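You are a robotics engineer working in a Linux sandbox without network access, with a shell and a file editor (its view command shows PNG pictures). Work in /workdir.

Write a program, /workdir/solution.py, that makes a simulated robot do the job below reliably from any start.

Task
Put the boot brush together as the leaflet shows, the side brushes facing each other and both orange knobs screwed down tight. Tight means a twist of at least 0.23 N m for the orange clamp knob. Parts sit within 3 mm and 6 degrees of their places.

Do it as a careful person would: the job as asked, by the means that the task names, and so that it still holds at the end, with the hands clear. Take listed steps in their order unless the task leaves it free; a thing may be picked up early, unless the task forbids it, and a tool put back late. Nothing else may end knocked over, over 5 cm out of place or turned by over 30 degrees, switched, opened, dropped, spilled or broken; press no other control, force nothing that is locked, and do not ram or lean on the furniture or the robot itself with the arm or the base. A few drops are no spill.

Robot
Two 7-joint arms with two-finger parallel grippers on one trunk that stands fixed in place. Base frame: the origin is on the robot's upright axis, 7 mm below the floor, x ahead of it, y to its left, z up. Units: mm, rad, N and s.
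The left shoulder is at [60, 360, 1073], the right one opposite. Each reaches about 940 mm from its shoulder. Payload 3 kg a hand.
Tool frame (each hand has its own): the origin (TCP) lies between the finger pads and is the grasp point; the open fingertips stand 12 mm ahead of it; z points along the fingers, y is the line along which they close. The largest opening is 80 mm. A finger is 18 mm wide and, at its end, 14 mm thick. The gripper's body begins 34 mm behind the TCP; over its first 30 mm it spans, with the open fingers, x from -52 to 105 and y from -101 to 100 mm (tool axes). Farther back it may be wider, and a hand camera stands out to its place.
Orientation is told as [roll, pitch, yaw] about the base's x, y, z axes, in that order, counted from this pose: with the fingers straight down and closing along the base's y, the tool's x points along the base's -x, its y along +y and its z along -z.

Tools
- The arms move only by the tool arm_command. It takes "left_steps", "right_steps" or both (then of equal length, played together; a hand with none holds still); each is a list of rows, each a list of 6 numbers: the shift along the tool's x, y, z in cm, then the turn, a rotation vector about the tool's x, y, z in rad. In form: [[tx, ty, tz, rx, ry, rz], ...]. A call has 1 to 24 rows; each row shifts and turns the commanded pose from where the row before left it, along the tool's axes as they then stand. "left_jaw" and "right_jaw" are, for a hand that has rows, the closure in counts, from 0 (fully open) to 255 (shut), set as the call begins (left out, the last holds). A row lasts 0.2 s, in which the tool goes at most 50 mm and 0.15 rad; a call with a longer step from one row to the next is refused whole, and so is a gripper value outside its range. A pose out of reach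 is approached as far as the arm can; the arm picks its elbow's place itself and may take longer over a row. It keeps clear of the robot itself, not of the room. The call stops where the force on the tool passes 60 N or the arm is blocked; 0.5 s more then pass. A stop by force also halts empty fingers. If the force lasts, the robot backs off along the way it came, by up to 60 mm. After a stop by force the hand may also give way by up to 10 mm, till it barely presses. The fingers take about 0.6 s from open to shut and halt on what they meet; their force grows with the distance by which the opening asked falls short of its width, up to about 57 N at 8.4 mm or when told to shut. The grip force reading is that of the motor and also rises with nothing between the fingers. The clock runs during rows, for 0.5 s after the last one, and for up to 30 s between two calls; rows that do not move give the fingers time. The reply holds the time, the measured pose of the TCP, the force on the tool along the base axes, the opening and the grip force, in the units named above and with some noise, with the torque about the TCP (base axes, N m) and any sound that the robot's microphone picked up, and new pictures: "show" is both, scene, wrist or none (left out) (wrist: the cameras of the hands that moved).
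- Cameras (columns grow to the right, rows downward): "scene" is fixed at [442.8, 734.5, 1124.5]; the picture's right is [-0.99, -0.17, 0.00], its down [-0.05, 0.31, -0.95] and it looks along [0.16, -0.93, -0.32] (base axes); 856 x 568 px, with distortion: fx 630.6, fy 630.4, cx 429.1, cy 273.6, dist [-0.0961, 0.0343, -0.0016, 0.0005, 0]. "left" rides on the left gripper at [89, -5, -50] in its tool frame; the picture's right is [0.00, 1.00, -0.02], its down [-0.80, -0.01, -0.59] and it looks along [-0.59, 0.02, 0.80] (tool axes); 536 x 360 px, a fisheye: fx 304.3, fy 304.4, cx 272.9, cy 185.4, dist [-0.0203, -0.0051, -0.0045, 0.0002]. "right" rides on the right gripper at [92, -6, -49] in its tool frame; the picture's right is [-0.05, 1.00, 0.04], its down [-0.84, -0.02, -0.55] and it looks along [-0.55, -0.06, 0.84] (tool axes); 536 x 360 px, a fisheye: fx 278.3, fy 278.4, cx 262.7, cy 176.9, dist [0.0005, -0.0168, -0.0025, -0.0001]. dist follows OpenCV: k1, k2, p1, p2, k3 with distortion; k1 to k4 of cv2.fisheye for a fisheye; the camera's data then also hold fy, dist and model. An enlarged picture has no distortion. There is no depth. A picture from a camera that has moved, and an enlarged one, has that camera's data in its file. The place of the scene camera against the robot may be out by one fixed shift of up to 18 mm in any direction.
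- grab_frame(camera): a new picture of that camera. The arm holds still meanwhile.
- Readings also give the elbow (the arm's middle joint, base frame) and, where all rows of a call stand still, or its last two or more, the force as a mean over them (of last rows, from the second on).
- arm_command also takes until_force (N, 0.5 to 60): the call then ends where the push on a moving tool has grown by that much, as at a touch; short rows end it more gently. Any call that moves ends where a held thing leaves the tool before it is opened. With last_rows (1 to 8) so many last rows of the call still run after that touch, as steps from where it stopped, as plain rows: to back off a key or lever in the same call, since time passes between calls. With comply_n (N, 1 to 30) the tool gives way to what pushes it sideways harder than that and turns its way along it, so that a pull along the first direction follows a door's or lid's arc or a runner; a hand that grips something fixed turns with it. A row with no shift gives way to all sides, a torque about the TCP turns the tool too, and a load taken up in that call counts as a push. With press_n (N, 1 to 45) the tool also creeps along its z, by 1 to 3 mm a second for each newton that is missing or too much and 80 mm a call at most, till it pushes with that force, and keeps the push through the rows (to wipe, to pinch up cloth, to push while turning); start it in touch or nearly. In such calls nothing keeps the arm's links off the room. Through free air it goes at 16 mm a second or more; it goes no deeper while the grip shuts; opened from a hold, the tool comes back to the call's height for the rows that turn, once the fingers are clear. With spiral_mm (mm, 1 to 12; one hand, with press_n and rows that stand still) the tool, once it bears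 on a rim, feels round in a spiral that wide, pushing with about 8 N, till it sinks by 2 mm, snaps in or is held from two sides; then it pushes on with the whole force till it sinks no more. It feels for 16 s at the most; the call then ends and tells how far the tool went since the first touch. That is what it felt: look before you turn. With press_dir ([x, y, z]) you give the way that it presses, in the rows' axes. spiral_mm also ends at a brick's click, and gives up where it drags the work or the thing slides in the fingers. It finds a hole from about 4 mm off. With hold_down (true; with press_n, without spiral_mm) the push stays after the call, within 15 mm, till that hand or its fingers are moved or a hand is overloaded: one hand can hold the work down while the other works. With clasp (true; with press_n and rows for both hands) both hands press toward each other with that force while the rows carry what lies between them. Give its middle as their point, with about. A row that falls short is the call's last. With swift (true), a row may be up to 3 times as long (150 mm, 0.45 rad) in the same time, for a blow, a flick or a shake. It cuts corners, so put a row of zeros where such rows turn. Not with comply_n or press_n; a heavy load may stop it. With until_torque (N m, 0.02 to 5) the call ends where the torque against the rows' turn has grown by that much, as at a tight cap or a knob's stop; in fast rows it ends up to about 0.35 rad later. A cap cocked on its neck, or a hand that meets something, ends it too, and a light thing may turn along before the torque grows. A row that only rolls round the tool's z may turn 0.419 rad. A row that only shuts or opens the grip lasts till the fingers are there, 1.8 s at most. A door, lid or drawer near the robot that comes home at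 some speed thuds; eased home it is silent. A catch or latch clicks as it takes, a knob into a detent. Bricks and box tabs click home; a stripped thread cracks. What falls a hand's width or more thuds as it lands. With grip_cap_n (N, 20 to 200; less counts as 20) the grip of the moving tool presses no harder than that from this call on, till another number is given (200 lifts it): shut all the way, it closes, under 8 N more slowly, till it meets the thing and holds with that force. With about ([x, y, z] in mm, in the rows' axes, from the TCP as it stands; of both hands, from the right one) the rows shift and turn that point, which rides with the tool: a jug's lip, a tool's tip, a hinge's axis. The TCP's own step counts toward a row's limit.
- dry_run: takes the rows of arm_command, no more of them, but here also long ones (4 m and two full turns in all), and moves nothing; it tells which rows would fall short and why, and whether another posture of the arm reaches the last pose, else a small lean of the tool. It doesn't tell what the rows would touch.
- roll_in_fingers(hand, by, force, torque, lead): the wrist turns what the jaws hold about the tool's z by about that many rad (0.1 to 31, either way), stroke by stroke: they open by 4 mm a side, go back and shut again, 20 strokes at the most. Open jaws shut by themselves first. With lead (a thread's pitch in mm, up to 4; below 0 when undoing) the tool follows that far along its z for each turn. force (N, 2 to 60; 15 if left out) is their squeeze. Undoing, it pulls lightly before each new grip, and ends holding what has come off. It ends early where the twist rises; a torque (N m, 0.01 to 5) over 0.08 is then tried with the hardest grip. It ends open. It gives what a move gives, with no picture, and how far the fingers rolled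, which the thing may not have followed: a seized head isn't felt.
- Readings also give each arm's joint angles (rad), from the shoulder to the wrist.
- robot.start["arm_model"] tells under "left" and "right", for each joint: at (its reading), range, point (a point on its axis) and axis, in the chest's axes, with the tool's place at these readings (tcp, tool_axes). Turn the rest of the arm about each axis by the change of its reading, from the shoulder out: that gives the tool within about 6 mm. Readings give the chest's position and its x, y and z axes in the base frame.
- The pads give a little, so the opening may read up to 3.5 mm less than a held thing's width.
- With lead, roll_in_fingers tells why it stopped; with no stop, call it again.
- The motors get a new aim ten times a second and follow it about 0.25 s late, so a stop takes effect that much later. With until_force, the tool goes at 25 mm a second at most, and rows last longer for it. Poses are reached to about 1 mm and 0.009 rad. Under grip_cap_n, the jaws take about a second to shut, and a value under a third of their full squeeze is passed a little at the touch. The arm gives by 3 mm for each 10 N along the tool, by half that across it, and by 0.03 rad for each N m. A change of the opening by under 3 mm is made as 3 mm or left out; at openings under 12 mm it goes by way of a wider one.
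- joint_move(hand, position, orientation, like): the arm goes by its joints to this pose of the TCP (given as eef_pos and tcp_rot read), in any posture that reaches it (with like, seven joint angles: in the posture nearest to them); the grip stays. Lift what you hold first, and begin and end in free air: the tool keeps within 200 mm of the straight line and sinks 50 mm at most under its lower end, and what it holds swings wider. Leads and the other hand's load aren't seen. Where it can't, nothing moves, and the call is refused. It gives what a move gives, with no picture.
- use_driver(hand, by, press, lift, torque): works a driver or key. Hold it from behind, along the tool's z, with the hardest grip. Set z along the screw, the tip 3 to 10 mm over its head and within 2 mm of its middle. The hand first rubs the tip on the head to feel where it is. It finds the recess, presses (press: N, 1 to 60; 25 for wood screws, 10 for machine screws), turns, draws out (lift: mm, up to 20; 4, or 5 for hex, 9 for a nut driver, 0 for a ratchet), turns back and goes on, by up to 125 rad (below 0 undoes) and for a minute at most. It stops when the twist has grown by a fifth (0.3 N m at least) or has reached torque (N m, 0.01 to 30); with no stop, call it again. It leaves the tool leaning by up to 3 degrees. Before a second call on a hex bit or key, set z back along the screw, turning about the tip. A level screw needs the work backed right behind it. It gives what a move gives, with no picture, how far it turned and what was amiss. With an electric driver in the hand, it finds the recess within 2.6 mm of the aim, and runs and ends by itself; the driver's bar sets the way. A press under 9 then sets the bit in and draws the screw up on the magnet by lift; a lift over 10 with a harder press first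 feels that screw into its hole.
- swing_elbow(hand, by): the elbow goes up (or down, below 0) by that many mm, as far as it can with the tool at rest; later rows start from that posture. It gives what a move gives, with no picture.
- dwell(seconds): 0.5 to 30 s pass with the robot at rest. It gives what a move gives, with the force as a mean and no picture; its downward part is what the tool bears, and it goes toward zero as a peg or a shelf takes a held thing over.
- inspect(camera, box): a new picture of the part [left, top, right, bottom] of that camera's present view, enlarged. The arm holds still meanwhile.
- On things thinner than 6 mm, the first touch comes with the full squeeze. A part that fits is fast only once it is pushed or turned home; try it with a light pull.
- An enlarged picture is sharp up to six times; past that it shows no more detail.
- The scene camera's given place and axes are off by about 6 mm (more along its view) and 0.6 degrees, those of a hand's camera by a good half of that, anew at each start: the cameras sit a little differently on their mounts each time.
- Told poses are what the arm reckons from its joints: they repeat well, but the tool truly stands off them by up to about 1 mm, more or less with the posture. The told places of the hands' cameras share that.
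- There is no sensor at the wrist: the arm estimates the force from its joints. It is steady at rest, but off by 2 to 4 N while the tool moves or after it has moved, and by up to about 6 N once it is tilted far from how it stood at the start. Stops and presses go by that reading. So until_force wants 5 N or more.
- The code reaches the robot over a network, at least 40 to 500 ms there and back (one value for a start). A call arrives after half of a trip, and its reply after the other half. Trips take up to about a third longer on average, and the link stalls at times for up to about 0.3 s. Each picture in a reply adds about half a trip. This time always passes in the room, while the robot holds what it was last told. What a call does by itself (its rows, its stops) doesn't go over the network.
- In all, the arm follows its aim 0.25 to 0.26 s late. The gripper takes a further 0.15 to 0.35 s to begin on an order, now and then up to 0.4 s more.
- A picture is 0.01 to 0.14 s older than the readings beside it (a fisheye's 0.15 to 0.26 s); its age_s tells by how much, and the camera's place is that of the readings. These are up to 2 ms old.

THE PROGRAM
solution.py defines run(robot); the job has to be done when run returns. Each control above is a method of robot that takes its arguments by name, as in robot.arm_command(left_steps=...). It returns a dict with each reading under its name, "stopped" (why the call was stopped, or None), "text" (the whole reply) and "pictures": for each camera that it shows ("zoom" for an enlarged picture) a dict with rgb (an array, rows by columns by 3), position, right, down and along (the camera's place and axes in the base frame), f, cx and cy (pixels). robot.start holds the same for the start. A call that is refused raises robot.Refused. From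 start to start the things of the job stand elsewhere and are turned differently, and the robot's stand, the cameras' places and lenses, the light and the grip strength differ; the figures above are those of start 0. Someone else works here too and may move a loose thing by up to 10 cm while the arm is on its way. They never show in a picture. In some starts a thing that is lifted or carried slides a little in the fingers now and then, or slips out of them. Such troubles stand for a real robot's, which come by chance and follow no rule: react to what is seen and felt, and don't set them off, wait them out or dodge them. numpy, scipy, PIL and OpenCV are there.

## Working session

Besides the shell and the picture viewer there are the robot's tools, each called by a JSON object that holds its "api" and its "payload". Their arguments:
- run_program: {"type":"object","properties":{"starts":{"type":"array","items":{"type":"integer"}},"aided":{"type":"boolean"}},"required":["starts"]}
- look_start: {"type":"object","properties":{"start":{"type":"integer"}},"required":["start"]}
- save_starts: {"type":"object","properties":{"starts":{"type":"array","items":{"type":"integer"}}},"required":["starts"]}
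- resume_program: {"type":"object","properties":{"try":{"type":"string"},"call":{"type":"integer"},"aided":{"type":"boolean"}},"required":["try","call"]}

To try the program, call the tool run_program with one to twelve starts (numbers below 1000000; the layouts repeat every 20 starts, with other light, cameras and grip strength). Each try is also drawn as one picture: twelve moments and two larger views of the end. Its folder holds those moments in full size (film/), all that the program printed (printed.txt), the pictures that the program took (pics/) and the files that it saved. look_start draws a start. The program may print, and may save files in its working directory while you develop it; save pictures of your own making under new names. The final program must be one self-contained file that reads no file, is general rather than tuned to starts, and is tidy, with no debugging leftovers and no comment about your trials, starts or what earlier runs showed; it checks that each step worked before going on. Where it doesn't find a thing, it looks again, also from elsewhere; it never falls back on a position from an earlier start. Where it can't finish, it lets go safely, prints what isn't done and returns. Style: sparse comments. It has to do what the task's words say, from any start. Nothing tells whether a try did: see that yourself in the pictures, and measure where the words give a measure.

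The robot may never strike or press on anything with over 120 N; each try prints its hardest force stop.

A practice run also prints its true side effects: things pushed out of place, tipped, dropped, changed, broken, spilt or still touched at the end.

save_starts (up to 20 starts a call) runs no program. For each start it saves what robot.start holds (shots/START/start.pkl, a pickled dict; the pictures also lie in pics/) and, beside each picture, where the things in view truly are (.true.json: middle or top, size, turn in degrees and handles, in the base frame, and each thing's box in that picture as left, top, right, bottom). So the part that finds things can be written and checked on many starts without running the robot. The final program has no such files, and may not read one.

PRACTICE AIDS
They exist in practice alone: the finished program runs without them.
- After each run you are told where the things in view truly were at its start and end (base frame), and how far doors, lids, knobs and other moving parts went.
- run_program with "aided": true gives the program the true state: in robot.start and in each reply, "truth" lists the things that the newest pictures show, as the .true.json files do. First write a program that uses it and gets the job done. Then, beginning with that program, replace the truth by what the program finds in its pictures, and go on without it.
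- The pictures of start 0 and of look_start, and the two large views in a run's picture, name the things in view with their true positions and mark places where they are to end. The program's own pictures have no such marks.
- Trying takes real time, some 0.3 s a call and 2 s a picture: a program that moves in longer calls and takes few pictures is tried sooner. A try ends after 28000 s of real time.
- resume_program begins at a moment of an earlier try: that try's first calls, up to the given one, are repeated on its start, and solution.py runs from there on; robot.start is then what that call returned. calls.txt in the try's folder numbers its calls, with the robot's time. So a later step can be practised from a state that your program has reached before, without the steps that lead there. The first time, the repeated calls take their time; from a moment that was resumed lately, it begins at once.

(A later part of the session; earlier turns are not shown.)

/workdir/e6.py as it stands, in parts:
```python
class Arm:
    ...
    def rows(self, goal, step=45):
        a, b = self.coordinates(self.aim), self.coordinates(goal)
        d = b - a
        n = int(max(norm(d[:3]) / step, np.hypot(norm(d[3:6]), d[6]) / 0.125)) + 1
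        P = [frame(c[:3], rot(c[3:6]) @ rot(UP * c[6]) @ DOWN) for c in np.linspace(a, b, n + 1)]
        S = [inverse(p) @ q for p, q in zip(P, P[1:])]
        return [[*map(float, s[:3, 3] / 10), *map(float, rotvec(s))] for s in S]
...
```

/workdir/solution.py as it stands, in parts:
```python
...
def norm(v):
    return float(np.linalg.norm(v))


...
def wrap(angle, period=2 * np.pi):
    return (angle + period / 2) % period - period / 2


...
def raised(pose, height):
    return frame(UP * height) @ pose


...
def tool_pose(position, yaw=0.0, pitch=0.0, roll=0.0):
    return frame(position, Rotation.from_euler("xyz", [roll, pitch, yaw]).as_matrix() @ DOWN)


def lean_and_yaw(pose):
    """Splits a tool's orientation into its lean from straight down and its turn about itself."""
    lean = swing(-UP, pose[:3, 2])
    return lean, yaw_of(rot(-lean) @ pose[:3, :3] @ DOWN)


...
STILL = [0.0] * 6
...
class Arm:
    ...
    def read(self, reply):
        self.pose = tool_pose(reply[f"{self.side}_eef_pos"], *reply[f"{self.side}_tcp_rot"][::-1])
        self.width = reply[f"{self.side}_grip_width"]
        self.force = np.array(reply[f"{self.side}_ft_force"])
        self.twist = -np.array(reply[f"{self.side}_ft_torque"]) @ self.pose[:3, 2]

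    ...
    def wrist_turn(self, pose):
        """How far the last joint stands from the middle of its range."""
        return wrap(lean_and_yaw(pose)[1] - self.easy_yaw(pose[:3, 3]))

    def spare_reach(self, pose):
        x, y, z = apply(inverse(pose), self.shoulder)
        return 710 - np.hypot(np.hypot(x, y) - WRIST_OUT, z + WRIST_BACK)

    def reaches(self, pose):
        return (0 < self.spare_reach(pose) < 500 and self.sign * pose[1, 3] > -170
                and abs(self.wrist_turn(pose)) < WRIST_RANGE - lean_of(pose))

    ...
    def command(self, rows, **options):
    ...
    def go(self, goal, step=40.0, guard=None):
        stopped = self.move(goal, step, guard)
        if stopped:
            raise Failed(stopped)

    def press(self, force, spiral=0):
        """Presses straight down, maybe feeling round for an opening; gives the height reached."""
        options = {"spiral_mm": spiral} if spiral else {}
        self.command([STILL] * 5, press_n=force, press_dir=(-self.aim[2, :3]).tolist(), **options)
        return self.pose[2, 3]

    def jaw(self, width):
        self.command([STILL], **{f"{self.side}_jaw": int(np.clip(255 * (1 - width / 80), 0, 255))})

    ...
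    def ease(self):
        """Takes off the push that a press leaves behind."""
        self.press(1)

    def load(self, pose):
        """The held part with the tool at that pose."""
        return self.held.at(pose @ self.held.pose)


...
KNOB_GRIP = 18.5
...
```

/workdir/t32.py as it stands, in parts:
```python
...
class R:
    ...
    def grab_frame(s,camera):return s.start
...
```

View /workdir/runs/057_start514/film.png

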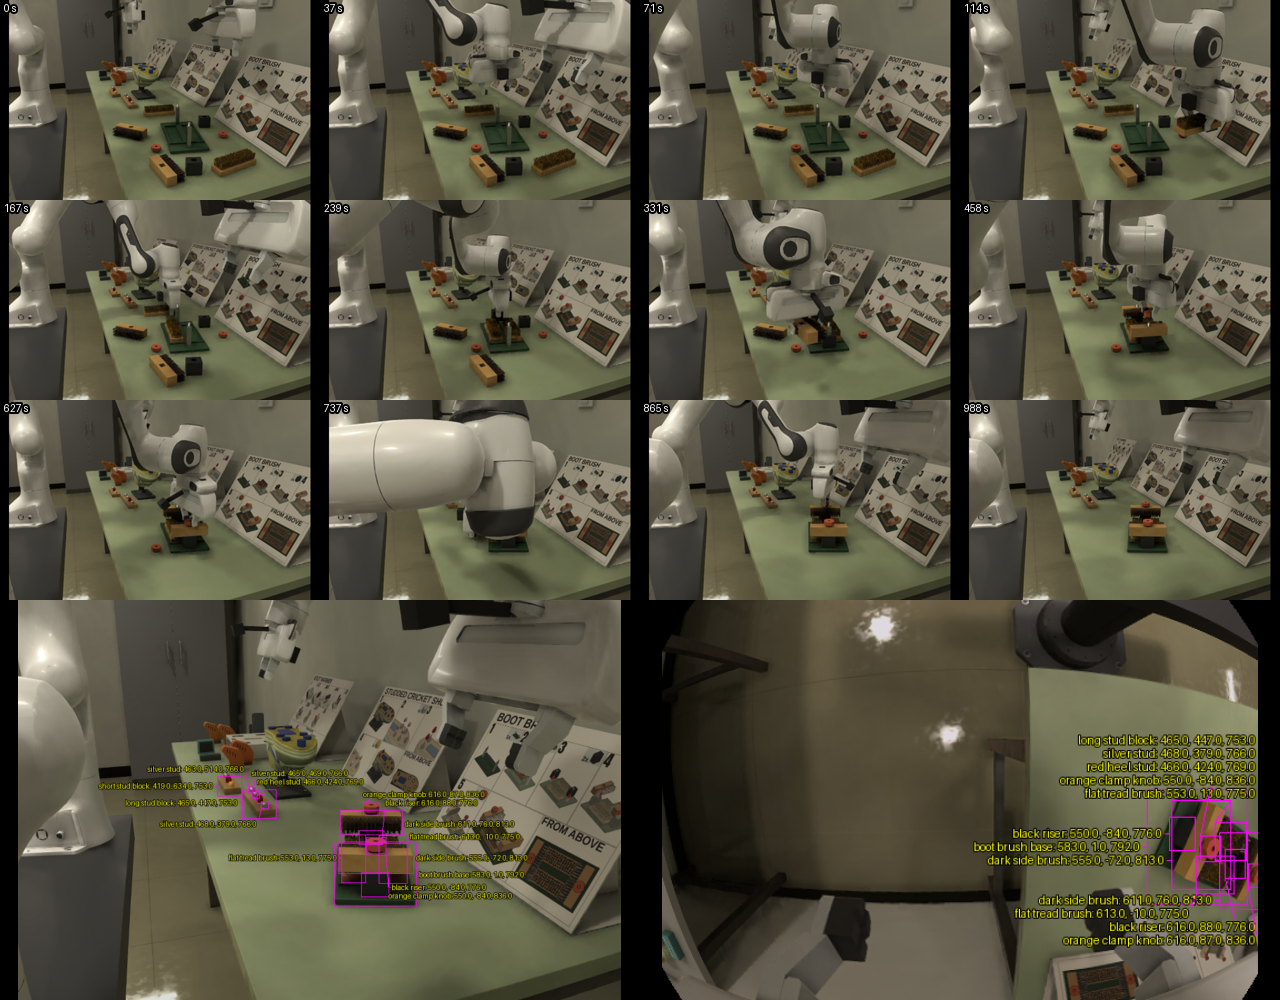

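```bash
cd /workdir && cat e20.py; echo ------; cat dev.py; echo -----; sed -n 1,108p src/a_base.py
```

```text
TOT = {7: 44.6, 15: 45.9, 16: 38.5, 0: 32.75, 8: 43.6, 4: 35.0}
_k = [0]
def _srun(self):
    arm = self.arm; log = _S['log']
    b = _job[0].bench.base.centre
    T = TOT[min({7: (676, -72), 15: (768, -138), 16: (675, -22), 0: (690, 5), 8: (655, -3), 4: (711, -88)}.items(), key=lambda kv: norm(b[:2] - kv[1]))[0]]
    h0 = self.height; tot = lambda: (h0 - self.height) * 2 * np.pi / THREAD_PITCH
    arm.jaw(0); self.stroke(np.pi, 0.14, 6)
    while tot() < T - 1.05:
        if arm.wrist_turn(arm.pose) < 0.5 - WRIST_RANGE: self.regrip()
        self.stroke(T - 1.0 - tot(), 0.4, 8)
    self.regrip()
    _k[0] += 1; w0 = arm.wrist_turn(arm.pose)
    for i in range(42):
        press = (2, 28)[i // 3 % 2]
        if i % 3 == 0: arm.press(press)
        self.turn(0.035, 0.018, press_n=press + 0.01 * i)
        log('CURVE', _k[0], '%.3f' % (w0 - arm.wrist_turn(arm.pose) - 1), '%.2f %.2f' % (arm.twist, self.lag / 0.03), arm.width, arm.pose[2, 3], press, arm.force[2])
    arm.ease()
Screw.run = _srun
_job = []; _ji = Job.__init__
Job.__init__ = lambda s, r: (_job.append(s), _ji(s, r))[1]
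------


import time as _time, pickle as _pickle, traceback as _tb, sys as _sys
np.set_printoptions(suppress=True, linewidth=250, legacy="1.25")
_run = run
def run(robot):
    f = open('log.txt', 'w'); S = {'t': 0, 'n': 0, 'truth': {}}; fits = []
    def log(*a): print('%d|%.0f' % (S['n'], S['t']), *a, file=f, flush=True)
    def ps(p): return '%s y%.1f t%.1f' % (np.round(p[:3, 3], 1), np.degrees(yaw_of(p)), np.degrees(tilt_of(p)))
    class Proxy:
        def __getattr__(s, k):
            v = getattr(robot, k)
            if k in ('start', 'Refused'): return v
            def call(**kw):
                r = v(**kw); S['n'] += 1; S['t'] = r.get('time_s', S['t'])
                if 'truth' in r and k == 'grab_frame': S['truth'] = r['truth']
                if k == 'grab_frame':
                    for p in r['pictures'].values(): p['call'] = S['n']
                if k == 'arm_command':
                    sd = 'left' if 'left_steps' in kw else 'right'
                    o = {a: b for a, b in kw.items() if 'steps' not in a and a != 'press_dir'}
                    extra = [l for l in r['text'].split('\n') if not l.startswith(('left', 'right', 'chest', 'time', 'stopped'))]
                    log('   cmd', sd[0], len(kw[sd + '_steps']), o or '', r[sd + '_eef_pos'], r[sd + '_tcp_rot'], 'F', r[sd + '_ft_force'], 'Tz', r[sd + '_ft_torque'][2], 'w', r[sd + '_grip_width'], (r['stopped'] or '')[:110], extra or '')
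                return r
            return call
    def wrapm(cls, name, show=lambda r: ''):
        g = getattr(cls, name)
        def w(self, *a, **k):
            log('>', name, *[x.side if isinstance(x, Arm) else x.kind if isinstance(x, Seat) else x.kind + ps(x.pose) if isinstance(x, Part) else x if isinstance(x, str) else '' for x in a]); t = _time.time()
            try: r = g(self, *a, **k)
            except Failed as e: log('! FAILED', name, e); raise
            if show(r) or _time.time() - t > 1e9: log('<', name, show(r))
            return r
        setattr(cls, name, w)
    for n, v in list(vars(Job).items()):
        if callable(v) and n not in ('__init__', 'undone', 'work', 'plan', 'check_hold', 'put_in'): wrapm(Job, n, lambda r: str(r) if isinstance(r, (bool, np.bool_)) else '')
    for n in ('survey', 'hunt', 'examine', 'touch_rim', 'refind_base'): wrapm(Bench, n, lambda r: '' if r is None else str(r))
    for n in ('run', 'tighten'): wrapm(Screw, n, lambda r: '' if r is None else str(r))
    S['log'] = log; globals()['_S'] = S
    sr = Screw.regrip
    Screw.regrip = lambda s: (log('regrip left %.1f' % (s.height - s.seat_height)), sr(s))
    wrapm(Planner, 'next_move', lambda m: '%s cost %.1f open %.0f at %s lean %s -> %s %s' % (m.grasp.arm.side, m.grasp.cost, m.grasp.opening, np.round(m.grasp.pose[:3, 3]), np.round(lean_and_yaw(m.grasp.pose)[0], 2), 'seat' if m.seat else 'RELAY' if m.face is None else 'TURN', ps(m.target.pose)))
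    fi = Fit.__init__; KN = {'base': 'brush base', 'tread brush': 'tread', 'riser': 'riser', 'side brush': 'side brush', 'knob': 'knob'}
    def finit(self, part, views, spread, others=(), axes=np.eye(3), **k):
        p0 = part.pose.copy(); fi(self, part, views, spread, others, axes, **k)
        who = _sys._getframe(1)
        while who.f_code.co_name in ('refit', 'recheck', 'best_fit', '<listcomp>', '<genexpr>'): who = who.f_back
        who = who.f_code.co_name
        T = [t for t in S['truth'] if KN[part.kind] in t['name']]; e = ''
        if T:
            t = min(T, key=lambda t: norm(self.part.centre - t['centre']))
            e = 'ERR %s %.1f tilt %s' % (np.round(self.part.centre - t['centre'], 1), np.degrees(wrap(yaw_of(self.part.pose) - np.radians(t['yaw']), np.pi / 4 if part.kind == 'knob' else np.pi)), t.get('tilt'))
        d = np.r_[(self.part.centre - apply(p0, (part.low + part.high) / 2)) @ axes, np.degrees(rotvec(self.part.pose @ inverse(p0)) @ axes)]
        log('  fit#%d' % len(fits), who, part.kind, 'sup %.2f n %d' % (self.support, self.visible), 'd', np.round(d, 1), ps(self.part.pose), e)
        fits.append(dict(riders=[(r.material, r.low, r.high) for r in part.riders], who=who, kind=part.kind, p0=p0, pose=self.part.pose.copy(), scale=self.part.scale, spread=spread, others=list(others), axes=axes, support=self.support, truth=T,
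                         views=[(v.lens['call'], v.arm.side, v.width, v.arm.camera_error, v.arm.mount) for v in views]))
    Fit.__init__ = finit
    said = []
    import builtins
    globals()['print'] = lambda *a, **k: builtins.print(*a, **k) if k else said.append(a[0])
    try: _run(Proxy())
    except Exception: log(_tb.format_exc()); print(_tb.format_exc()[-400:])
    _pickle.dump(fits, open('fits.pkl', 'wb'))
    builtins.print(len(said), '; '.join(dict.fromkeys(x.replace('Looking again: ', '')[-60:] for x in said))[-330:])
-----
"""Assembles the boot brush: tread brushes, risers, side brushes, then the two clamp knobs."""
import itertools

import cv2
import numpy as np
from scipy import ndimage
from scipy.optimize import least_squares
from scipy.spatial.transform import Rotation

UP = np.array([0.0, 0.0, 1.0])
DOWN = np.diag([-1.0, 1.0, -1.0])
FINGERTIP, SHUT_FINGERTIP = 12.0, 13.4


class Failed(Exception):
    """A step did not work; it may be tried again."""


# ---------------------------------------------------------------- geometry

def norm(v):
    return float(np.linalg.norm(v))


def unit(v):
    return v / (np.linalg.norm(v, axis=-1, keepdims=True) + 1e-12)


def wrap(angle, period=2 * np.pi):
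    return (angle + period / 2) % period - period / 2


def rot(vector):
    return cv2.Rodrigues(np.asarray(vector, float))[0]


def rotvec(matrix):
    return Rotation.from_matrix(matrix[:3, :3]).as_rotvec()


def frame(position=(0, 0, 0), axes=np.eye(3)):
    pose = np.eye(4)
    pose[:3, :3], pose[:3, 3] = axes, position
    return pose


def flat(x, y, z, yaw=0.0):
    return frame((x, y, z), rot(UP * yaw))


def inverse(pose):
    return frame(-pose[:3, :3].T @ pose[:3, 3], pose[:3, :3].T)


def apply(pose, points):
    return np.asarray(points, float) @ pose[:3, :3].T + pose[:3, 3]


def raised(pose, height):
    return frame(UP * height) @ pose


def at_height(pose, z):
    return raised(pose, z - pose[2, 3])


def nudge(step):
    return frame(step[:3], rot(step[3:6]))


def step_of(pose):
    return np.r_[pose[:3, 3], rotvec(pose)]


def yaw_of(pose):
    return np.arctan2(pose[1, 0], pose[0, 0])


def tilt_of(pose):
    return np.arccos(np.clip(pose[2, 2], -1, 1))


def swing(start, end):
    """The shortest turn from one direction to another, as a rotation vector."""
    axis = np.cross(start, end)
    return unit(axis) * np.arctan2(norm(axis), start @ end)


def tool_pose(position, yaw=0.0, pitch=0.0, roll=0.0):
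    return frame(position, Rotation.from_euler("xyz", [roll, pitch, yaw]).as_matrix() @ DOWN)


def lean_and_yaw(pose):
    """Splits a tool's orientation into its lean from straight down and its turn about itself."""
    lean = swing(-UP, pose[:3, 2])
    return lean, yaw_of(rot(-lean) @ pose[:3, :3] @ DOWN)


def lean_of(pose):
    return np.pi - tilt_of(pose)


def backed_off(pose, height):
    """The tool's pose drawn up by that height in the plane of its pads."""
    way = UP - pose[2, 1] * pose[:3, 1]
    return frame(way * height / way[2]) @ pose
```

```bash
cd /workdir && grep -n -i "knob" src/b_shapes.py src/g_plan.py | head -30; grep -n -A22 "def park\|def make_way\|def travel" src/f_bench.py | head -90; cat shots/3/pics/*scene*.true.json | head -c 700
```

```text
src/b_shapes.py:63:    "knob": [Solid("orange", (34, 34, 12), 5, corners=8), Solid("collar", (23, 23, 5), corners=12, fuzz=-0.1),
src/g_plan.py:4:GRIP_DEPTH = {"tread brush": 18.5, "riser": 6.0, "side brush": 12.0, "knob": 1.0}
src/g_plan.py:5:ENTRY = {"tread brush": RIM, "riser": STUD, "side brush": STUD, "knob": STUD}
src/g_plan.py:105:                    if seat.kind == "knob":
80:    def travel(self, arm, goal):
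81-        """Rises clear of everything, crosses over, and feels its way down to the goal."""
82-        points = self.points()
83-        for height in self.table + np.arange(80 if arm.held else 160, 330, 20):
84-            up, over = (at_height(pose, max(pose[2, 3], height)) for pose in (arm.aim, goal))
85-            if all(self.gap(arm, pose, points) > 14 for pose in arm.path(up, over, 15)):
86-                break
87-        if up[2, 3] > arm.aim[2, 3] + 1:
88-            arm.go(up, 20)
89-        arm.go(over, 25 if arm.held else 45)
90-        if over[2, 3] > goal[2, 3]:
91-            arm.go(goal, guard=12)
92-
93-    def look(self, arm):
94-        view = arm.look()
95-        bare = self.room.bare[::7] if self.room else grid((400, -300, self.table), (760, 300, self.table), 15)
96-        classify(view, bare, self.boxes())
97-        return view
98-
99-    def look_at(self, arm, point, turn):
100-        """A view of the point with the wrist turned so far from the middle of its range."""
101-        points = self.points()
102-        for height in self.table + np.arange(165, 330, 30):
--
119:    def park(self, arm):
120-        rest = self.survey_pose(arm, *SURVEY[-1])
121-        if norm((arm.pose - rest)[:3, 3]) > 60:
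122-            self.travel(arm, rest)
123-
124:    def make_way(self, arm):
125-        self.park(self.arms[self.arms.index(arm) - 1])
126-
127-    def sweep(self, shift):
128-        """Views of the whole table from high up."""
129-        views = []
130-        for arm in self.arms:
131-            self.make_way(arm)
132-            for x, y, pitch in SURVEY:
133-                self.travel(arm, self.survey_pose(arm, x + shift[0], y + shift[1], pitch))
134-                if arm.width < 75:
135-                    arm.jaw(80)
136-                views.append(self.look(arm))
137-        return views
138-
139-    def survey(self, shift):
140-        """Looks over the whole table and brings everything up to date."""
141-        views = self.sweep(shift)
142-        if self.ground is None:
143-            self.discover(views)
144-        else:
145-            fits = [self.recheck(part, views) for part in self.loose]
146-            self.loose = [fit.part for fit in fits if fit.support > 0.7]
{"time_s": 0.0, "things": [{"name": "boot brush base", "centre": [612.0, -75.0, 793.0], "size": [230.0, 126.0, 95.0], "yaw": -92.0, "tilt": 0, "foot_top_z": [745.0, 840.0], "box": [253, 260, 429, 401]}, {"name": "flat tread brush", "centre": [410.0, -55.0, 764.0], "size": [134.0, 42.0, 38.0], "yaw": 35.0, "tilt": 0, "foot_top_z": [745.0, 783.0], "box": [426, 352, 545, 405]}, {"name": "black riser", "centre": [563.0, 85.0, 766.0], "size": [29.0, 42.0, 41.0], "yaw": 112.0, "tilt": 0, "foot_top_z": [745.0, 786.0], "box": [285, 381, 331, 428]}, {"name": "dark side brush", "centre": [695.0, 152.0, 761.0], "size": [54.0, 115.0, 31.0], "yaw": 172.0, "tilt": 0, "foot_top_z": [745.0, 776.0], "box": [
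```

```bash
cd /workdir && sed -n 1,40p src/b_shapes.py; sed -n 1,60p src/g_plan.py | grep -n -i "pi / 4\|pi / 8\|corners" ; sed -n 98,112p src/g_plan.py; grep -h "check_hold knob" runs/055_start416/log.txt runs/055_start447/log.txt | head -4; grep -h -B3 "check_hold knob" runs/055_start447/log.txt | head -8 | cut -c1-220
```

```text
# ---------------------------------------------------------------- shapes

class Solid:
    """An upright prism with rounded edges, or a hole of that shape."""

    def __init__(self, material, size, foot=0.0, centre=(0, 0), bevel=0.0, corners=4, fuzz=0.5):
        self.material, self.bevel, self.fuzz = material, bevel, fuzz
        self.hollow = hollow = material == "hole"
        half = np.array(size[:2]) / 2
        self.low, self.high = np.r_[centre - half, foot], np.r_[centre + half, foot + size[2]]
        half = half + (bevel if hollow else -bevel)
        if corners == 4:
            ring = np.array([[1, 1], [-1, 1], [-1, -1], [1, -1]]) * half
        else:
            angles = np.arange(corners) * 2 * np.pi / corners
            ring = np.c_[np.cos(angles), np.sin(angles)] * half
        ring = np.c_[(ring[::-1] if hollow else ring) + centre, np.zeros(corners)]
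        bottom, top = ring + UP * (foot + bevel), ring + UP * (self.high[2] - bevel)
        self.corners = np.r_[bottom, top]
        sides = unit(np.cross(ring - np.roll(ring, 1, axis=0), UP))
        self.faces = np.r_[[UP, -UP], sides]
        lines = []
        for i in range(corners):
            lines += [(top[i - 1], top[i], sides[i], UP), (bottom[i - 1], bottom[i], sides[i], -UP)]
            if not hollow:
                lines.append((bottom[i - 1], top[i - 1], sides[i], sides[i - 1]))
        # One row a sample: point, direction and the normals of the two faces that meet there.
        self.edges = np.array([(a + (b - a) * t, unit(b - a), m, n) for a, b, m, n in lines
                               for t in np.linspace(0, 1, int(norm(b - a) ** 0.65) + 2)[1:-1]])

    def riding(self, place):
        """A copy that rides loosely on the base, so that its edges tell nothing of the base's place."""
        centre = apply(place, (self.low + self.high) / 2)[:2]
        rider = Solid(self.material, self.high - self.low, self.low[2] + place[2, 3], centre, fuzz=3)
        rider.edges = rider.edges[:0]
        return rider


def grid(low, high, spacing):
    axes = [np.linspace(a, b, int(np.ceil((b - a) / spacing)) + 1) for a, b in zip(low, high)]
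            for seat in [seat for seat in seats if seat.holds(base, grasp.part)] or seats:
                for seated in seat.parts(base):
                    pose = lowest_on(seated, grasp.grip, self.bench.table)
                    if not grasp.arm.reaches(pose):
                        continue
                    room = hand_clearance(pose, grasp.width + 5, points)
                    cost = grasp.cost + max(0, 3 - room) + 0.2 * max(0, 25 - grasp.arm.spare_reach(pose))
                    if seat.kind == "knob":
                        cost += WRIST_RANGE - grasp.arm.wrist_turn(pose)
                    if room > -1 and cost < least:
                        best, least = Move(grasp, seated, seat), cost
        return best

    def free_places(self, part, eighth_turns, points, margin=24):
        """Places on the table for the part that are clear of the points, nearest first."""
228|489   fit#137 check_hold knob sup 1.00 n 38 d [-0.1 -0.1 -0.1  0.  -0.  -0. ] [663.6  67.1 847.7] y97.2 t0.1 ERR [-0.5 -0.9 -0.3] 0.2 tilt 0
228|489   fit#138 check_hold knob sup 1.00 n 38 d [-0.4 -0.1  0.1  0.  -0.5 -0. ] [663.7  67.5 847.5] y97.2 t0.5 ERR [-0.4 -0.5 -0.6] 0.2 tilt 0
357|761   fit#148 check_hold knob sup 1.00 n 38 d [ 0.3 -0.2 -0.6  0.   0.  -0. ] [ 686.4 -110.1  848.6] y52.4 t0.4 ERR [-0.6  0.8 -0.5] 0.4 tilt 0
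357|761   fit#149 check_hold knob sup 1.00 n 38 d [ 0.5 -0.2 -0.7 -0.   0.1  0. ] [ 686.5 -110.1  848.7] y52.4 t0.5 ERR [-0.5  0.9 -0.4] 0.4 tilt 0
195|389    cmd l 11  [688.4, 15.0, 883.1] [0.004, 0.003, 1.031] F [-2.6, -0.8, 0.3] Tz 0.01 w 29.0  
196|390    cmd l 2 {'until_force': 12} [688.5, 15.1, 869.0] [0.004, 0.003, 1.031] F [-2.0, -0.3, 0.7] Tz 0.22 w 29.0  
197|390 YAWS 82.0 ['r+1:0.0', 'r-1:-1.0', 's+1:0.0', 's-1:0.0']
197|390   fit#114 check_hold knob sup 1.00 n 34 d [ 0.9 -0.2 -0.4  0.  -0.   0. ] [688.7  15.1 854.8] y81.5 t0.3 ERR [ 0.8 -0.9  0.8] -0.5 tilt 0
197|390   fit#115 check_hold knob sup 1.00 n 34 d [ 1.  -0.2 -0.4 -0.   0.2  0. ] [688.7  15.  854.9] y81.5 t0.5 ERR [ 0.7 -1.   0.8] -0.5 tilt 0
--
336|666    cmd r 15  [662.7, -161.0, 883.2] [0.0, 0.001, -2.932] F [-0.2, -1.5, 1.8] Tz 0.14 w 29.0  
337|667    cmd r 2 {'until_force': 12} [662.6, -161.0, 868.4] [0.0, 0.001, -2.934] F [-0.7, -0.5, 2.2] Tz 0.05 w 29.0  
```

```bash
cd /workdir && cat > gauge.py <<'EOF'


def run(robot):
    arms = [Arm(robot, s) for s in ("left", "right")]
    def truth():
        out = {}
        for cam in ("scene", "left", "right"):
            for t in robot.grab_frame(camera=cam)["truth"]:
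                if "knob" in t["name"] or "brush base" in t["name"]:
                    out[(t["name"], tuple(np.round(np.array(t["centre"]) / 40)))] = t
            if len(out) >= 3: break
        v = list(out.values())
        return [t for t in v if "knob" in t["name"]], [t for t in v if "base" in t["name"]][0]
    def state(c):
        ks, b = truth(); k = min(ks, key=lambda t: norm(np.array(t["centre"]) - c)); return k, b
    for k0 in truth()[0][:2]:
        k, b = state(np.array(k0["centre"])); c = np.array(k["centre"])
        p = (c[0], c[1], k["foot_top_z"][0] + KNOB_GRIP)
        opts = [(a, tool_pose(p, np.radians(k["yaw"] + 22.5 + 45 * i))) for a in arms for i in range(8)]
        arm, pose = min((o for o in opts if o[0].reaches(o[1])), key=lambda o: abs(o[0].wrist_turn(o[1])) - o[0].spare_reach(o[1]) / 30)
        home = arm.aim
        arm.jaw(46); arm.go(raised(pose, 110)); arm.go(raised(pose, 30), 20); arm.go(pose, 3, guard=10)
        zero = []
        for d in (-1, -1, 1, 1, -1, -1, 1, 1):
            arm.command([[0, 0, 0, 0, 0, 0.012 * d], STILL, STILL])
            if d > 0: zero.append(arm.twist)
        arm.jaw(0); w0 = arm.wrist_turn(arm.pose); tw, lag = [], []
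        for i in range(1, 9):
            arm.command([[0, 0, 0, 0, 0, 0.012], STILL, STILL])
            tw.append(arm.twist - np.mean(zero)); lag.append((0.012 * i - (w0 - arm.wrist_turn(arm.pose))) / 0.03)
        w, fz = arm.width, arm.force[2]
        arm.jaw(46); arm.go(raised(arm.aim, 30), 8); arm.go(raised(arm.aim, 80)); arm.go(home)
        k1, b1 = state(c)
        print(arm.side[0], "w", w, "Fz", fz, "zero %.2f" % np.mean(zero), "twist", *["%.2f" % t for t in tw], "| lag", *["%.2f" % t for t in lag],
              "| knob", k1["yaw"] - k["yaw"], "base", b1["yaw"] - b["yaw"])
EOF
cat tmp/solution_v4.py gauge.py > solution.py && python3 -m py_compile solution.py
```

```text
(no output)
```

{"api": "resume_program", "payload": {"try": "057_start519", "call": 360, "aided": true}}

```text
start 519: the program ran to its end; ended at 856 s after 57 calls; force stops 0; side effects: none; picture: runs/058_start519/film.png
truly, at the start (base frame, mm): boot brush base middle [588.0, 92.0, 782.0], turned -95.0 degrees; flat tread brush middle [412.0, 167.0, 753.0], turned -43.0 degrees; black riser middle [414.0, 288.0, 754.0], turned 17.0 degrees; dark side brush middle [602.0, -120.0, 749.0], turned -7.0 degrees; flat tread brush middle [634.0, 317.0, 753.0], turned 173.0 degrees; black riser middle [385.0, -107.0, 754.0], turned -27.0 degrees; dark side brush middle [421.0, 27.0, 749.0], turned -30.0 degrees; orange clamp knob middle [506.0, 300.0, 741.0], turned 36.0 degrees; orange clamp knob middle [459.0, -139.0, 741.0], turned -15.0 degrees; silver stud middle [459.0, 406.0, 755.0], turned -93.0 degrees; red heel stud middle [461.0, 451.0, 758.0], turned -93.0 degrees; boot brush leaflet middle [843.0, 37.0, 876.0], turned -89.0 degrees; silver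 stud middle [463.0, 495.0, 755.0], turned -93.0 degrees; long stud block middle [462.0, 473.0, 742.0], turned -93.0 degrees; silver stud middle [466.0, 540.0, 755.0], turned -93.0 degrees
truly, at the end (base frame, mm): boot brush base middle [590.0, 91.0, 782.0], turned -97.0 degrees; flat tread brush middle [622.0, 87.0, 765.0], turned -96.0 degrees; black riser middle [600.0, 184.0, 766.0], turned -97.0 degrees; dark side brush middle [580.0, 11.0, 803.0], turned 84.0 degrees; flat tread brush middle [557.0, 94.0, 765.0], turned 83.0 degrees; black riser middle [579.0, -3.0, 766.0], turned 84.0 degrees; dark side brush middle [599.0, 172.0, 803.0], turned -97.0 degrees; orange clamp knob middle [579.0, -2.0, 827.0], turned -147.0 degrees; orange clamp knob middle [601.0, 184.0, 827.0], turned 84.0 degrees; red heel stud middle [461.0, 451.0, 758.0], turned -93.0 degrees; silver stud middle [459.0, 406.0, 755.0], turned -93.0 degrees; silver stud middle [463.0, 495.0, 755.0], turned -93.0 degrees; long stud block middle [462.0, 473.0, 742.0], turned -93.0 degrees; silver stud middle [466.0, 540.0, 755.0], turned -93.0 degrees
l w 30.2 Fz 3.0 zero 0.24 twist 0.34 0.36 0.57 0.36 0.43 0.73 0.29 0.36 | lag 0.30 0.54 0.58 0.52 0.65 0.68 0.69 0.66 | knob -3.0 base 0.0
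l w 30.2 Fz 2.6 zero 0.06 twist 0.05 0.18 0.35 0.25 0.41 0.56 0.51 0.39 | lag 0.33 0.50 0.53 0.46 0.59 0.45 0.60 0.60 | knob -3.0 base -1.0
```

```bash
cd /workdir; cat tmp/solution_v4.py gauge.py | cmp - solution.py && echo "gauge build in place"
```

```text
gauge build in place
```

{"api": "resume_program", "payload": {"try": "057_start535", "call": 516, "aided": true}}

```text
start 535: the program ran to its end; ended at 1187 s after 57 calls; force stops 0; side effects: none; picture: runs/059_start535/film.png
truly, at the start (base frame, mm): boot brush base middle [768.0, -138.0, 791.0], turned 100.0 degrees; flat tread brush middle [570.0, 12.0, 762.0], turned -87.0 degrees; black riser middle [861.0, 49.0, 764.0], turned 0.0 degrees; dark side brush middle [721.0, 60.0, 758.0], turned -147.0 degrees; flat tread brush middle [565.0, -190.0, 762.0], turned 2.0 degrees; black riser middle [487.0, -309.0, 764.0], turned -96.0 degrees; dark side brush middle [761.0, -355.0, 758.0], turned 150.0 degrees; orange clamp knob middle [623.0, 131.0, 751.0], turned 147.0 degrees; orange clamp knob middle [502.0, -386.0, 751.0], turned -163.0 degrees; silver stud middle [588.0, 205.0, 765.0], turned -129.0 degrees; red heel stud middle [616.0, 239.0, 767.0], turned -129.0 degrees; long stud block middle [630.0, 257.0, 751.0], turned -129.0 degrees; silver stud middle [645.0, 274.0, 765.0], turned -129.0 degrees; silver stud middle [673.0, 309.0, 765.0], turned -129.0 degrees
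truly, at the end (base frame, mm): boot brush base middle [768.0, -137.0, 791.0], turned 99.0 degrees; flat tread brush middle [800.0, -131.0, 774.0], turned 99.0 degrees; black riser middle [782.0, -230.0, 775.0], turned 99.0 degrees; dark side brush middle [780.0, -217.0, 812.0], turned 99.0 degrees; flat tread brush middle [735.0, -141.0, 774.0], turned 99.0 degrees; black riser middle [753.0, -43.0, 775.0], turned -81.0 degrees; dark side brush middle [756.0, -56.0, 812.0], turned -81.0 degrees; orange clamp knob middle [782.0, -229.0, 837.0], turned 79.0 degrees; orange clamp knob middle [753.0, -44.0, 837.0], turned 166.0 degrees; silver stud middle [645.0, 274.0, 765.0], turned -129.0 degrees; silver stud middle [673.0, 309.0, 765.0], turned -129.0 degrees; red heel stud middle [616.0, 239.0, 767.0], turned -129.0 degrees; short stud block middle [674.0, 497.0, 751.0], turned -86.0 degrees; long stud block middle [630.0, 257.0, 751.0], turned -129.0 degrees; silver stud middle [588.0, 205.0, 765.0], turned -129.0 degrees
r w 30.2 Fz 1.2 zero -0.06 twist 0.07 0.13 0.67 0.17 0.49 -0.37 0.32 -0.12 | lag 0.11 0.05 0.12 0.02 0.15 0.12 0.02 0.12 | knob -4.0 base 0.0
r w 30.2 Fz -0.6 zero 0.03 twist 0.49 0.83 0.78 0.44 0.83 -0.38 -0.29 0.27 | lag 0.22 0.25 0.37 0.41 0.31 0.27 0.37 0.43 | knob -4.0 base 0.0
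```

{"api": "resume_program", "payload": {"try": "057_start527", "call": 457, "aided": true}}

```text
start 527: the program ran to its end; ended at 998 s after 57 calls; force stops 0; side effects: none; picture: runs/060_start527/film.png
truly, at the start (base frame, mm): boot brush base middle [676.0, -72.0, 789.0], turned 81.0 degrees; flat tread brush middle [496.0, 64.0, 762.0], turned -94.0 degrees; black riser middle [419.0, 0.0, 763.0], turned 25.0 degrees; dark side brush middle [520.0, -230.0, 758.0], turned -176.0 degrees; flat tread brush middle [657.0, 178.0, 762.0], turned 88.0 degrees; black riser middle [462.0, -104.0, 763.0], turned -64.0 degrees; dark side brush middle [428.0, -271.0, 758.0], turned 153.0 degrees; orange clamp knob middle [544.0, 193.0, 751.0], turned -165.0 degrees; orange clamp knob middle [646.0, -224.0, 751.0], turned 167.0 degrees; silver stud middle [509.0, 243.0, 765.0], turned -51.0 degrees; red heel stud middle [480.0, 278.0, 768.0], turned -51.0 degrees; silver stud middle [452.0, 312.0, 765.0], turned -51.0 degrees; long stud block middle [466.0, 295.0, 752.0], turned -51.0 degrees; silver stud middle [424.0, 347.0, 765.0], turned -51.0 degrees
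truly, at the end (base frame, mm): boot brush base middle [675.0, -72.0, 789.0], turned 80.0 degrees; flat tread brush middle [645.0, -67.0, 773.0], turned -100.0 degrees; black riser middle [660.0, -159.0, 774.0], turned 79.0 degrees; dark side brush middle [662.0, -147.0, 809.0], turned 80.0 degrees; flat tread brush middle [706.0, -77.0, 773.0], turned 80.0 degrees; black riser middle [690.0, 15.0, 774.0], turned -100.0 degrees; dark side brush middle [688.0, 3.0, 809.0], turned -100.0 degrees; orange clamp knob middle [690.0, 15.0, 832.0], turned -134.0 degrees; orange clamp knob middle [660.0, -159.0, 832.0], turned -92.0 degrees; silver stud middle [424.0, 347.0, 765.0], turned -51.0 degrees; silver stud middle [452.0, 312.0, 765.0], turned -51.0 degrees; red heel stud middle [480.0, 278.0, 768.0], turned -51.0 degrees; long stud block middle [466.0, 295.0, 752.0], turned -51.0 degrees; silver stud middle [509.0, 243.0, 765.0], turned -51.0 degrees; short stud block middle [445.0, 595.0, 765.0], turned -107.0 degrees
truly, parts that move: light switch rocker turns from -7 (shut) to 7 (open) degrees: 7 at the start, 7 to 7 on the way, 7 at the end
l w 28.6 Fz 1.3 zero 0.17 twist 0.38 0.20 0.20 0.59 0.22 0.57 0.31 0.24 | lag 0.37 0.47 0.40 0.46 0.43 0.37 0.23 0.40 | knob -3.0 base -1.0
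r w 28.6 Fz 1.8 zero 0.09 twist 0.13 0.51 0.48 0.16 0.31 0.46 0.54 0.23 | lag 0.37 0.39 0.33 0.46 0.33 0.42 0.35 0.49 | knob -3.0 base 0.0
```

{"api": "resume_program", "payload": {"try": "057_start514", "call": 456, "aided": true}}

```text
start 514: the program ran to its end; ended at 1077 s after 57 calls; force stops 0; side effects: none; picture: runs/061_start514/film.png
truly, at the start (base frame, mm): boot brush base middle [571.0, 5.0, 792.0], turned -100.0 degrees; flat tread brush middle [636.0, -228.0, 763.0], turned 9.0 degrees; black riser middle [689.0, 65.0, 765.0], turned 75.0 degrees; dark side brush middle [442.0, -194.0, 759.0], turned 7.0 degrees; flat tread brush middle [561.0, 250.0, 763.0], turned -5.0 degrees; black riser middle [514.0, -214.0, 765.0], turned -105.0 degrees; dark side brush middle [394.0, 74.0, 759.0], turned -133.0 degrees; orange clamp knob middle [453.0, -63.0, 752.0], turned 76.0 degrees; orange clamp knob middle [709.0, -42.0, 752.0], turned 122.0 degrees; boot brush leaflet middle [868.0, -75.0, 877.0], turned -90.0 degrees; silver stud middle [468.0, 379.0, 766.0], turned -88.0 degrees; red heel stud middle [466.0, 424.0, 769.0], turned -88.0 degrees; silver stud middle [465.0, 469.0, 766.0], turned -88.0 degrees; long stud block middle [465.0, 447.0, 753.0], turned -88.0 degrees; silver stud middle [463.0, 514.0, 766.0], turned -88.0 degrees
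truly, at the end (base frame, mm): boot brush base middle [581.0, 1.0, 792.0], turned -119.0 degrees; flat tread brush middle [553.0, 17.0, 775.0], turned -119.0 degrees; black riser middle [536.0, -78.0, 776.0], turned 60.0 degrees; dark side brush middle [620.0, 71.0, 813.0], turned -119.0 degrees; flat tread brush middle [609.0, -14.0, 775.0], turned 61.0 degrees; black riser middle [626.0, 82.0, 776.0], turned -120.0 degrees; dark side brush middle [542.0, -68.0, 813.0], turned 61.0 degrees; orange clamp knob middle [626.0, 82.0, 836.0], turned 88.0 degrees; orange clamp knob middle [536.0, -79.0, 836.0], turned 127.0 degrees; red heel stud middle [466.0, 424.0, 769.0], turned -88.0 degrees; silver stud middle [468.0, 379.0, 766.0], turned -88.0 degrees; silver stud middle [465.0, 469.0, 766.0], turned -88.0 degrees; silver stud middle [463.0, 514.0, 766.0], turned -88.0 degrees; long stud block middle [465.0, 447.0, 753.0], turned -88.0 degrees; short stud block middle [419.0, 634.0, 753.0], turned -89.0 degrees
truly, parts that move: light switch rocker turns from -7 (shut) to 7 (open) degrees: 7 at the start, 7 to 7 on the way, 7 at the end
l w 30.0 Fz -1.1 zero -0.03 twist 0.39 0.31 0.31 0.46 0.35 -0.09 -0.32 0.34 | lag 0.17 0.14 0.20 0.20 0.06 0.13 0.22 0.09 | knob -5.0 base -5.0
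r w 30.0 Fz 1.5 zero 0.08 twist -0.01 0.09 0.37 0.47 0.37 -0.00 0.19 0.21 | lag 0.33 0.35 0.35 0.38 0.45 0.31 0.46 0.32 | knob -5.0 base -3.0
```

{"api": "resume_program", "payload": {"try": "057_start520", "call": 431, "aided": true}}

```text
start 520: the program ran to its end; ended at 856 s after 57 calls; force stops 0; side effects: none; picture: runs/062_start520/film.png
truly, at the start (base frame, mm): boot brush base middle [710.0, 14.0, 794.0], turned -10.0 degrees; flat tread brush middle [418.0, -134.0, 766.0], turned 88.0 degrees; black riser middle [611.0, -141.0, 768.0], turned -179.0 degrees; dark side brush middle [492.0, 99.0, 762.0], turned 97.0 degrees; flat tread brush middle [483.0, -203.0, 766.0], turned 76.0 degrees; black riser middle [747.0, -145.0, 768.0], turned -32.0 degrees; dark side brush middle [692.0, -247.0, 762.0], turned -1.0 degrees; orange clamp knob middle [497.0, 247.0, 755.0], turned -52.0 degrees; orange clamp knob middle [481.0, -33.0, 755.0], turned -58.0 degrees; silver stud middle [587.0, 364.0, 769.0], turned -84.0 degrees; red heel stud middle [583.0, 408.0, 772.0], turned -84.0 degrees; long stud block middle [580.0, 431.0, 756.0], turned -84.0 degrees; silver stud middle [578.0, 453.0, 769.0], turned -84.0 degrees; silver stud middle [573.0, 498.0, 769.0], turned -84.0 degrees
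truly, at the end (base frame, mm): boot brush base middle [675.0, 0.0, 794.0], turned -4.0 degrees; flat tread brush middle [673.0, -31.0, 778.0], turned 176.0 degrees; black riser middle [585.0, 7.0, 779.0], turned -5.0 degrees; dark side brush middle [753.0, -5.0, 815.0], turned 175.0 degrees; flat tread brush middle [677.0, 31.0, 778.0], turned -4.0 degrees; black riser middle [765.0, -6.0, 779.0], turned -4.0 degrees; dark side brush middle [597.0, 6.0, 815.0], turned -4.0 degrees; orange clamp knob middle [585.0, 7.0, 838.0], turned -45.0 degrees; orange clamp knob middle [765.0, -6.0, 838.0], turned 44.0 degrees; red heel stud middle [583.0, 408.0, 772.0], turned -84.0 degrees; silver stud middle [578.0, 453.0, 769.0], turned -84.0 degrees; silver stud middle [587.0, 364.0, 769.0], turned -84.0 degrees; silver stud middle [573.0, 498.0, 769.0], turned -84.0 degrees; long stud block middle [580.0, 431.0, 756.0], turned -84.0 degrees; short stud block middle [527.0, 614.0, 756.0], turned -112.0 degrees
l w 29.3 Fz -1.6 zero 0.19 twist 0.04 0.24 0.61 0.26 0.47 0.37 0.43 0.66 | lag 0.36 0.53 0.53 0.50 0.50 0.50 0.46 0.52 | knob -2.0 base 0.0
r w 29.3 Fz -1.2 zero 0.02 twist 0.42 0.52 0.66 0.57 0.42 0.51 0.55 0.63 | lag 0.23 0.40 0.39 0.43 0.49 0.66 0.73 0.53 | knob -2.0 base 0.0
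```

```bash
cd /workdir
cat > gauge2.py <<'EOF'


def run(robot):
    import pickle
    arms = [Arm(robot, s) for s in ("left", "right")]
    def truth(cams=("scene", "left", "right")):
        out = {}
        for cam in cams:
            for t in robot.grab_frame(camera=cam)["truth"]:
                if "knob" in t["name"] or "brush base" in t["name"]:
                    out[(t["name"], tuple(np.round(np.array(t["centre"]) / 40)))] = t
            if len(out) >= 3: break
        v = list(out.values())
        return [t for t in v if "knob" in t["name"]], [t for t in v if "base" in t["name"]][0]
    def state(c, *a):
        ks, b = truth(*a); k = min(ks, key=lambda t: norm(np.array(t["centre"]) - c)); return k, b
    out = []
    for k0 in truth()[0][:2]:
        k, b = state(np.array(k0["centre"])); c = np.array(k["centre"])
        p = (c[0], c[1], k["foot_top_z"][0] + KNOB_GRIP)
        opts = [(a, tool_pose(p, np.radians(k["yaw"] + 22.5 + 45 * i))) for a in arms for i in range(8)]
        arm, pose = min((o for o in opts if o[0].reaches(o[1])), key=lambda o: abs(o[0].wrist_turn(o[1])) - o[0].spare_reach(o[1]) / 30)
        home = arm.aim
        arm.jaw(46); arm.go(raised(pose, 110)); arm.go(raised(pose, 30), 20); arm.go(pose, 3, guard=10)
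        y0 = lean_and_yaw(arm.pose)[1]; S = {"cmd": 0.0}; rec = []; marks = []
        def step(d, tag, n=1):
            arm.command([[0, 0, 0, 0, 0, d / n]] * n + [STILL, STILL]); S["cmd"] += d
            rec.append((tag, S["cmd"], wrap(y0 - lean_and_yaw(arm.pose)[1]), arm.twist, arm.width, *arm.force))
        def mark():
            k1, b1 = state(c, (arm.side, "scene")); marks.append((len(rec) - 1, k["yaw"] - k1["yaw"], b["yaw"] - b1["yaw"]))
        step(-0.1, 0, 2)
        for _ in range(10): step(0.01, 1)
        arm.jaw(0); step(0, 2)
        for _ in range(10): step(0.005, 3)
        mark()
        for _ in range(15): step(-0.05, 4, 2)
        mark()
        for i in range(50):
            step(0.02, 5)
            if i % 10 == 9: mark()
        arm.jaw(46); arm.go(raised(arm.aim, 30), 8); arm.go(raised(arm.aim, 80)); arm.go(home)
        out.append((arm.side, c, np.array(rec), marks)); print(arm.side, c, marks)
    pickle.dump(out, open("gauge.pkl", "wb"))
EOF
cat > gp.py <<'EOF'
import sys,glob,pickle,numpy as np,cv2
ds=[d for r in sys.argv[1:] for d in sorted(glob.glob('runs/%s_*'%r))]
W,H=560,260;rows=[]
for d in ds:
    row=[]
    for side,c,r,marks in pickle.load(open(d+'/gauge.pkl','rb')):
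        im=np.full((H,W,3),255,np.uint8)
        P=lambda x,y:(int((x+.8)/1.2*W),int(H-(y+.7)/1.8*H))
        for y,col in((0,(0,0,0)),(.23,(0,160,0)),(.5,(200,200,200))):cv2.line(im,P(-.8,y),P(.4,y),col)
        for x in np.arange(-.8,.4,.1):cv2.line(im,P(x,-.03),P(x,.03),(0,0,0))
        cv2.line(im,P(0,-1),P(0,2),(0,0,0))
        z=r[r[:,0]==1][2:];lag=(r[:,1]-r[:,2]-np.mean(z[:,1]-z[:,2]))/.03;tw=r[:,3]-z[:,3].mean()
        for i in range(len(r)):
            col={3:(0,0,255),4:(180,180,180),5:(255,0,0)}.get(r[i,0])
            if col: cv2.circle(im,P(r[i,2],lag[i]),3,col,-1);cv2.drawMarker(im,P(r[i,2],tw[i]),col,1,5)
        cv2.putText(im,'%s %s %s'%(d[5:],side,c[:2]),(5,15),0,.45,(0,0,0))
        a=np.where(r[:,0]==3)[0][3:];b=(r[:,0]==5)&(abs(r[:,2])<.09);f=(r[:,0]==5)&(r[:,2]<-.5)
        print(d[5:],side[0],c[:2],'first lag %.2f tw %.2f | again lag %.2f tw %.2f | free lag %.2f tw %.2f | F'%(lag[a].mean(),tw[a].mean(),lag[b].mean(),tw[b].mean(),lag[f].mean(),tw[f].mean()),np.round(r[a,5:].mean(0),1))
        row.append(im)
    rows.append(np.hstack(row))
cv2.imwrite('tmp/gauge_%s.png'%sys.argv[1],np.vstack(rows))
EOF
cat tmp/solution_v4.py gauge2.py > solution.py && python3 -m py_compile solution.py
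```

```text
(no output)
```

{"api": "resume_program", "payload": {"try": "057_start535", "call": 516, "aided": true}}

```text
start 535: the program ran to its end; ended at 1395 s after 211 calls; force stops 0; side effects: none; picture: runs/063_start535/film.png
truly, at the start (base frame, mm): boot brush base middle [768.0, -138.0, 791.0], turned 100.0 degrees; flat tread brush middle [570.0, 12.0, 762.0], turned -87.0 degrees; black riser middle [861.0, 49.0, 764.0], turned 0.0 degrees; dark side brush middle [721.0, 60.0, 758.0], turned -147.0 degrees; flat tread brush middle [565.0, -190.0, 762.0], turned 2.0 degrees; black riser middle [487.0, -309.0, 764.0], turned -96.0 degrees; dark side brush middle [761.0, -355.0, 758.0], turned 150.0 degrees; orange clamp knob middle [623.0, 131.0, 751.0], turned 147.0 degrees; orange clamp knob middle [502.0, -386.0, 751.0], turned -163.0 degrees; silver stud middle [588.0, 205.0, 765.0], turned -129.0 degrees; red heel stud middle [616.0, 239.0, 767.0], turned -129.0 degrees; long stud block middle [630.0, 257.0, 751.0], turned -129.0 degrees; silver stud middle [645.0, 274.0, 765.0], turned -129.0 degrees; silver stud middle [673.0, 309.0, 765.0], turned -129.0 degrees
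truly, at the end (base frame, mm): boot brush base middle [767.0, -138.0, 791.0], turned 98.0 degrees; flat tread brush middle [800.0, -133.0, 774.0], turned 98.0 degrees; black riser middle [780.0, -231.0, 775.0], turned 98.0 degrees; dark side brush middle [778.0, -219.0, 812.0], turned 97.0 degrees; flat tread brush middle [734.0, -142.0, 774.0], turned 98.0 degrees; black riser middle [754.0, -45.0, 775.0], turned -82.0 degrees; dark side brush middle [757.0, -57.0, 812.0], turned -82.0 degrees; orange clamp knob middle [780.0, -231.0, 837.0], turned 68.0 degrees; orange clamp knob middle [755.0, -45.0, 837.0], turned 155.0 degrees; silver stud middle [645.0, 274.0, 765.0], turned -129.0 degrees; silver stud middle [673.0, 309.0, 765.0], turned -129.0 degrees; red heel stud middle [616.0, 239.0, 767.0], turned -129.0 degrees; short stud block middle [674.0, 497.0, 751.0], turned -86.0 degrees; long stud block middle [630.0, 257.0, 751.0], turned -129.0 degrees; silver stud middle [588.0, 205.0, 765.0], turned -129.0 degrees
right [ 783. -229.  837.] [(21, 2.0, 0.0), (36, -40.0, 0.0), (46, -29.0, 0.0), (56, -17.0, 0.0), (66, -6.0, 0.0), (76, 5.0, 0.0), (86, 15.0, 0.0)]
right [753. -45. 837.] [(21, 2.0, 0.0), (36, 320.0, -1.0), (46, 330.0, 0.0), (56, 342.0, 0.0), (66, -7.0, 0.0), (76, 4.0, 0.0), (86, 15.0, 1.0)]
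```

```bash
cd /workdir && python3 gp.py 063
```

```text
063_start535 r [ 783. -229.] first lag 0.05 tw -0.10 | again lag -0.00 tw 0.15 | free lag -0.09 tw -0.12 | F [-1.1 -0.8  0.6]
063_start535 r [753. -45.] first lag 0.23 tw 0.34 | again lag 0.29 tw 0.39 | free lag 0.03 tw -0.07 | F [-0.5  2.6  0.4]
```

View /workdir/tmp/gauge_063.png

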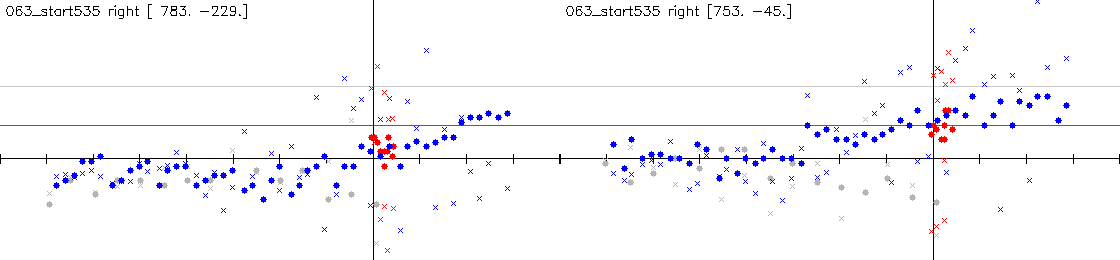

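```bash
cd /workdir
python3 - <<'EOF'
s=open('/workdir/gauge2.py').read()
s=s.replace("def step(d, tag, n=1):","def step(d, tag, n=1, **o):").replace("+ [STILL, STILL]);","+ ([] if o else [STILL, STILL]), **o);")
s=s.replace("""        for i in range(50):
            step(0.02, 5)
""","""        arm.press(31)
        for i in range(55):
            step(0.02, 5, press_n=31 + 0.01 * i)
""").replace("        arm.jaw(46); arm.go(raised(arm.aim, 30), 8)","        arm.ease(); arm.jaw(46); arm.go(raised(arm.aim, 30), 8)")
open('/workdir/gauge3.py','w').write(s)
EOF
cat tmp/solution_v4.py gauge3.py > solution.py && python3 -m py_compile solution.py
```

```text
(no output)
```

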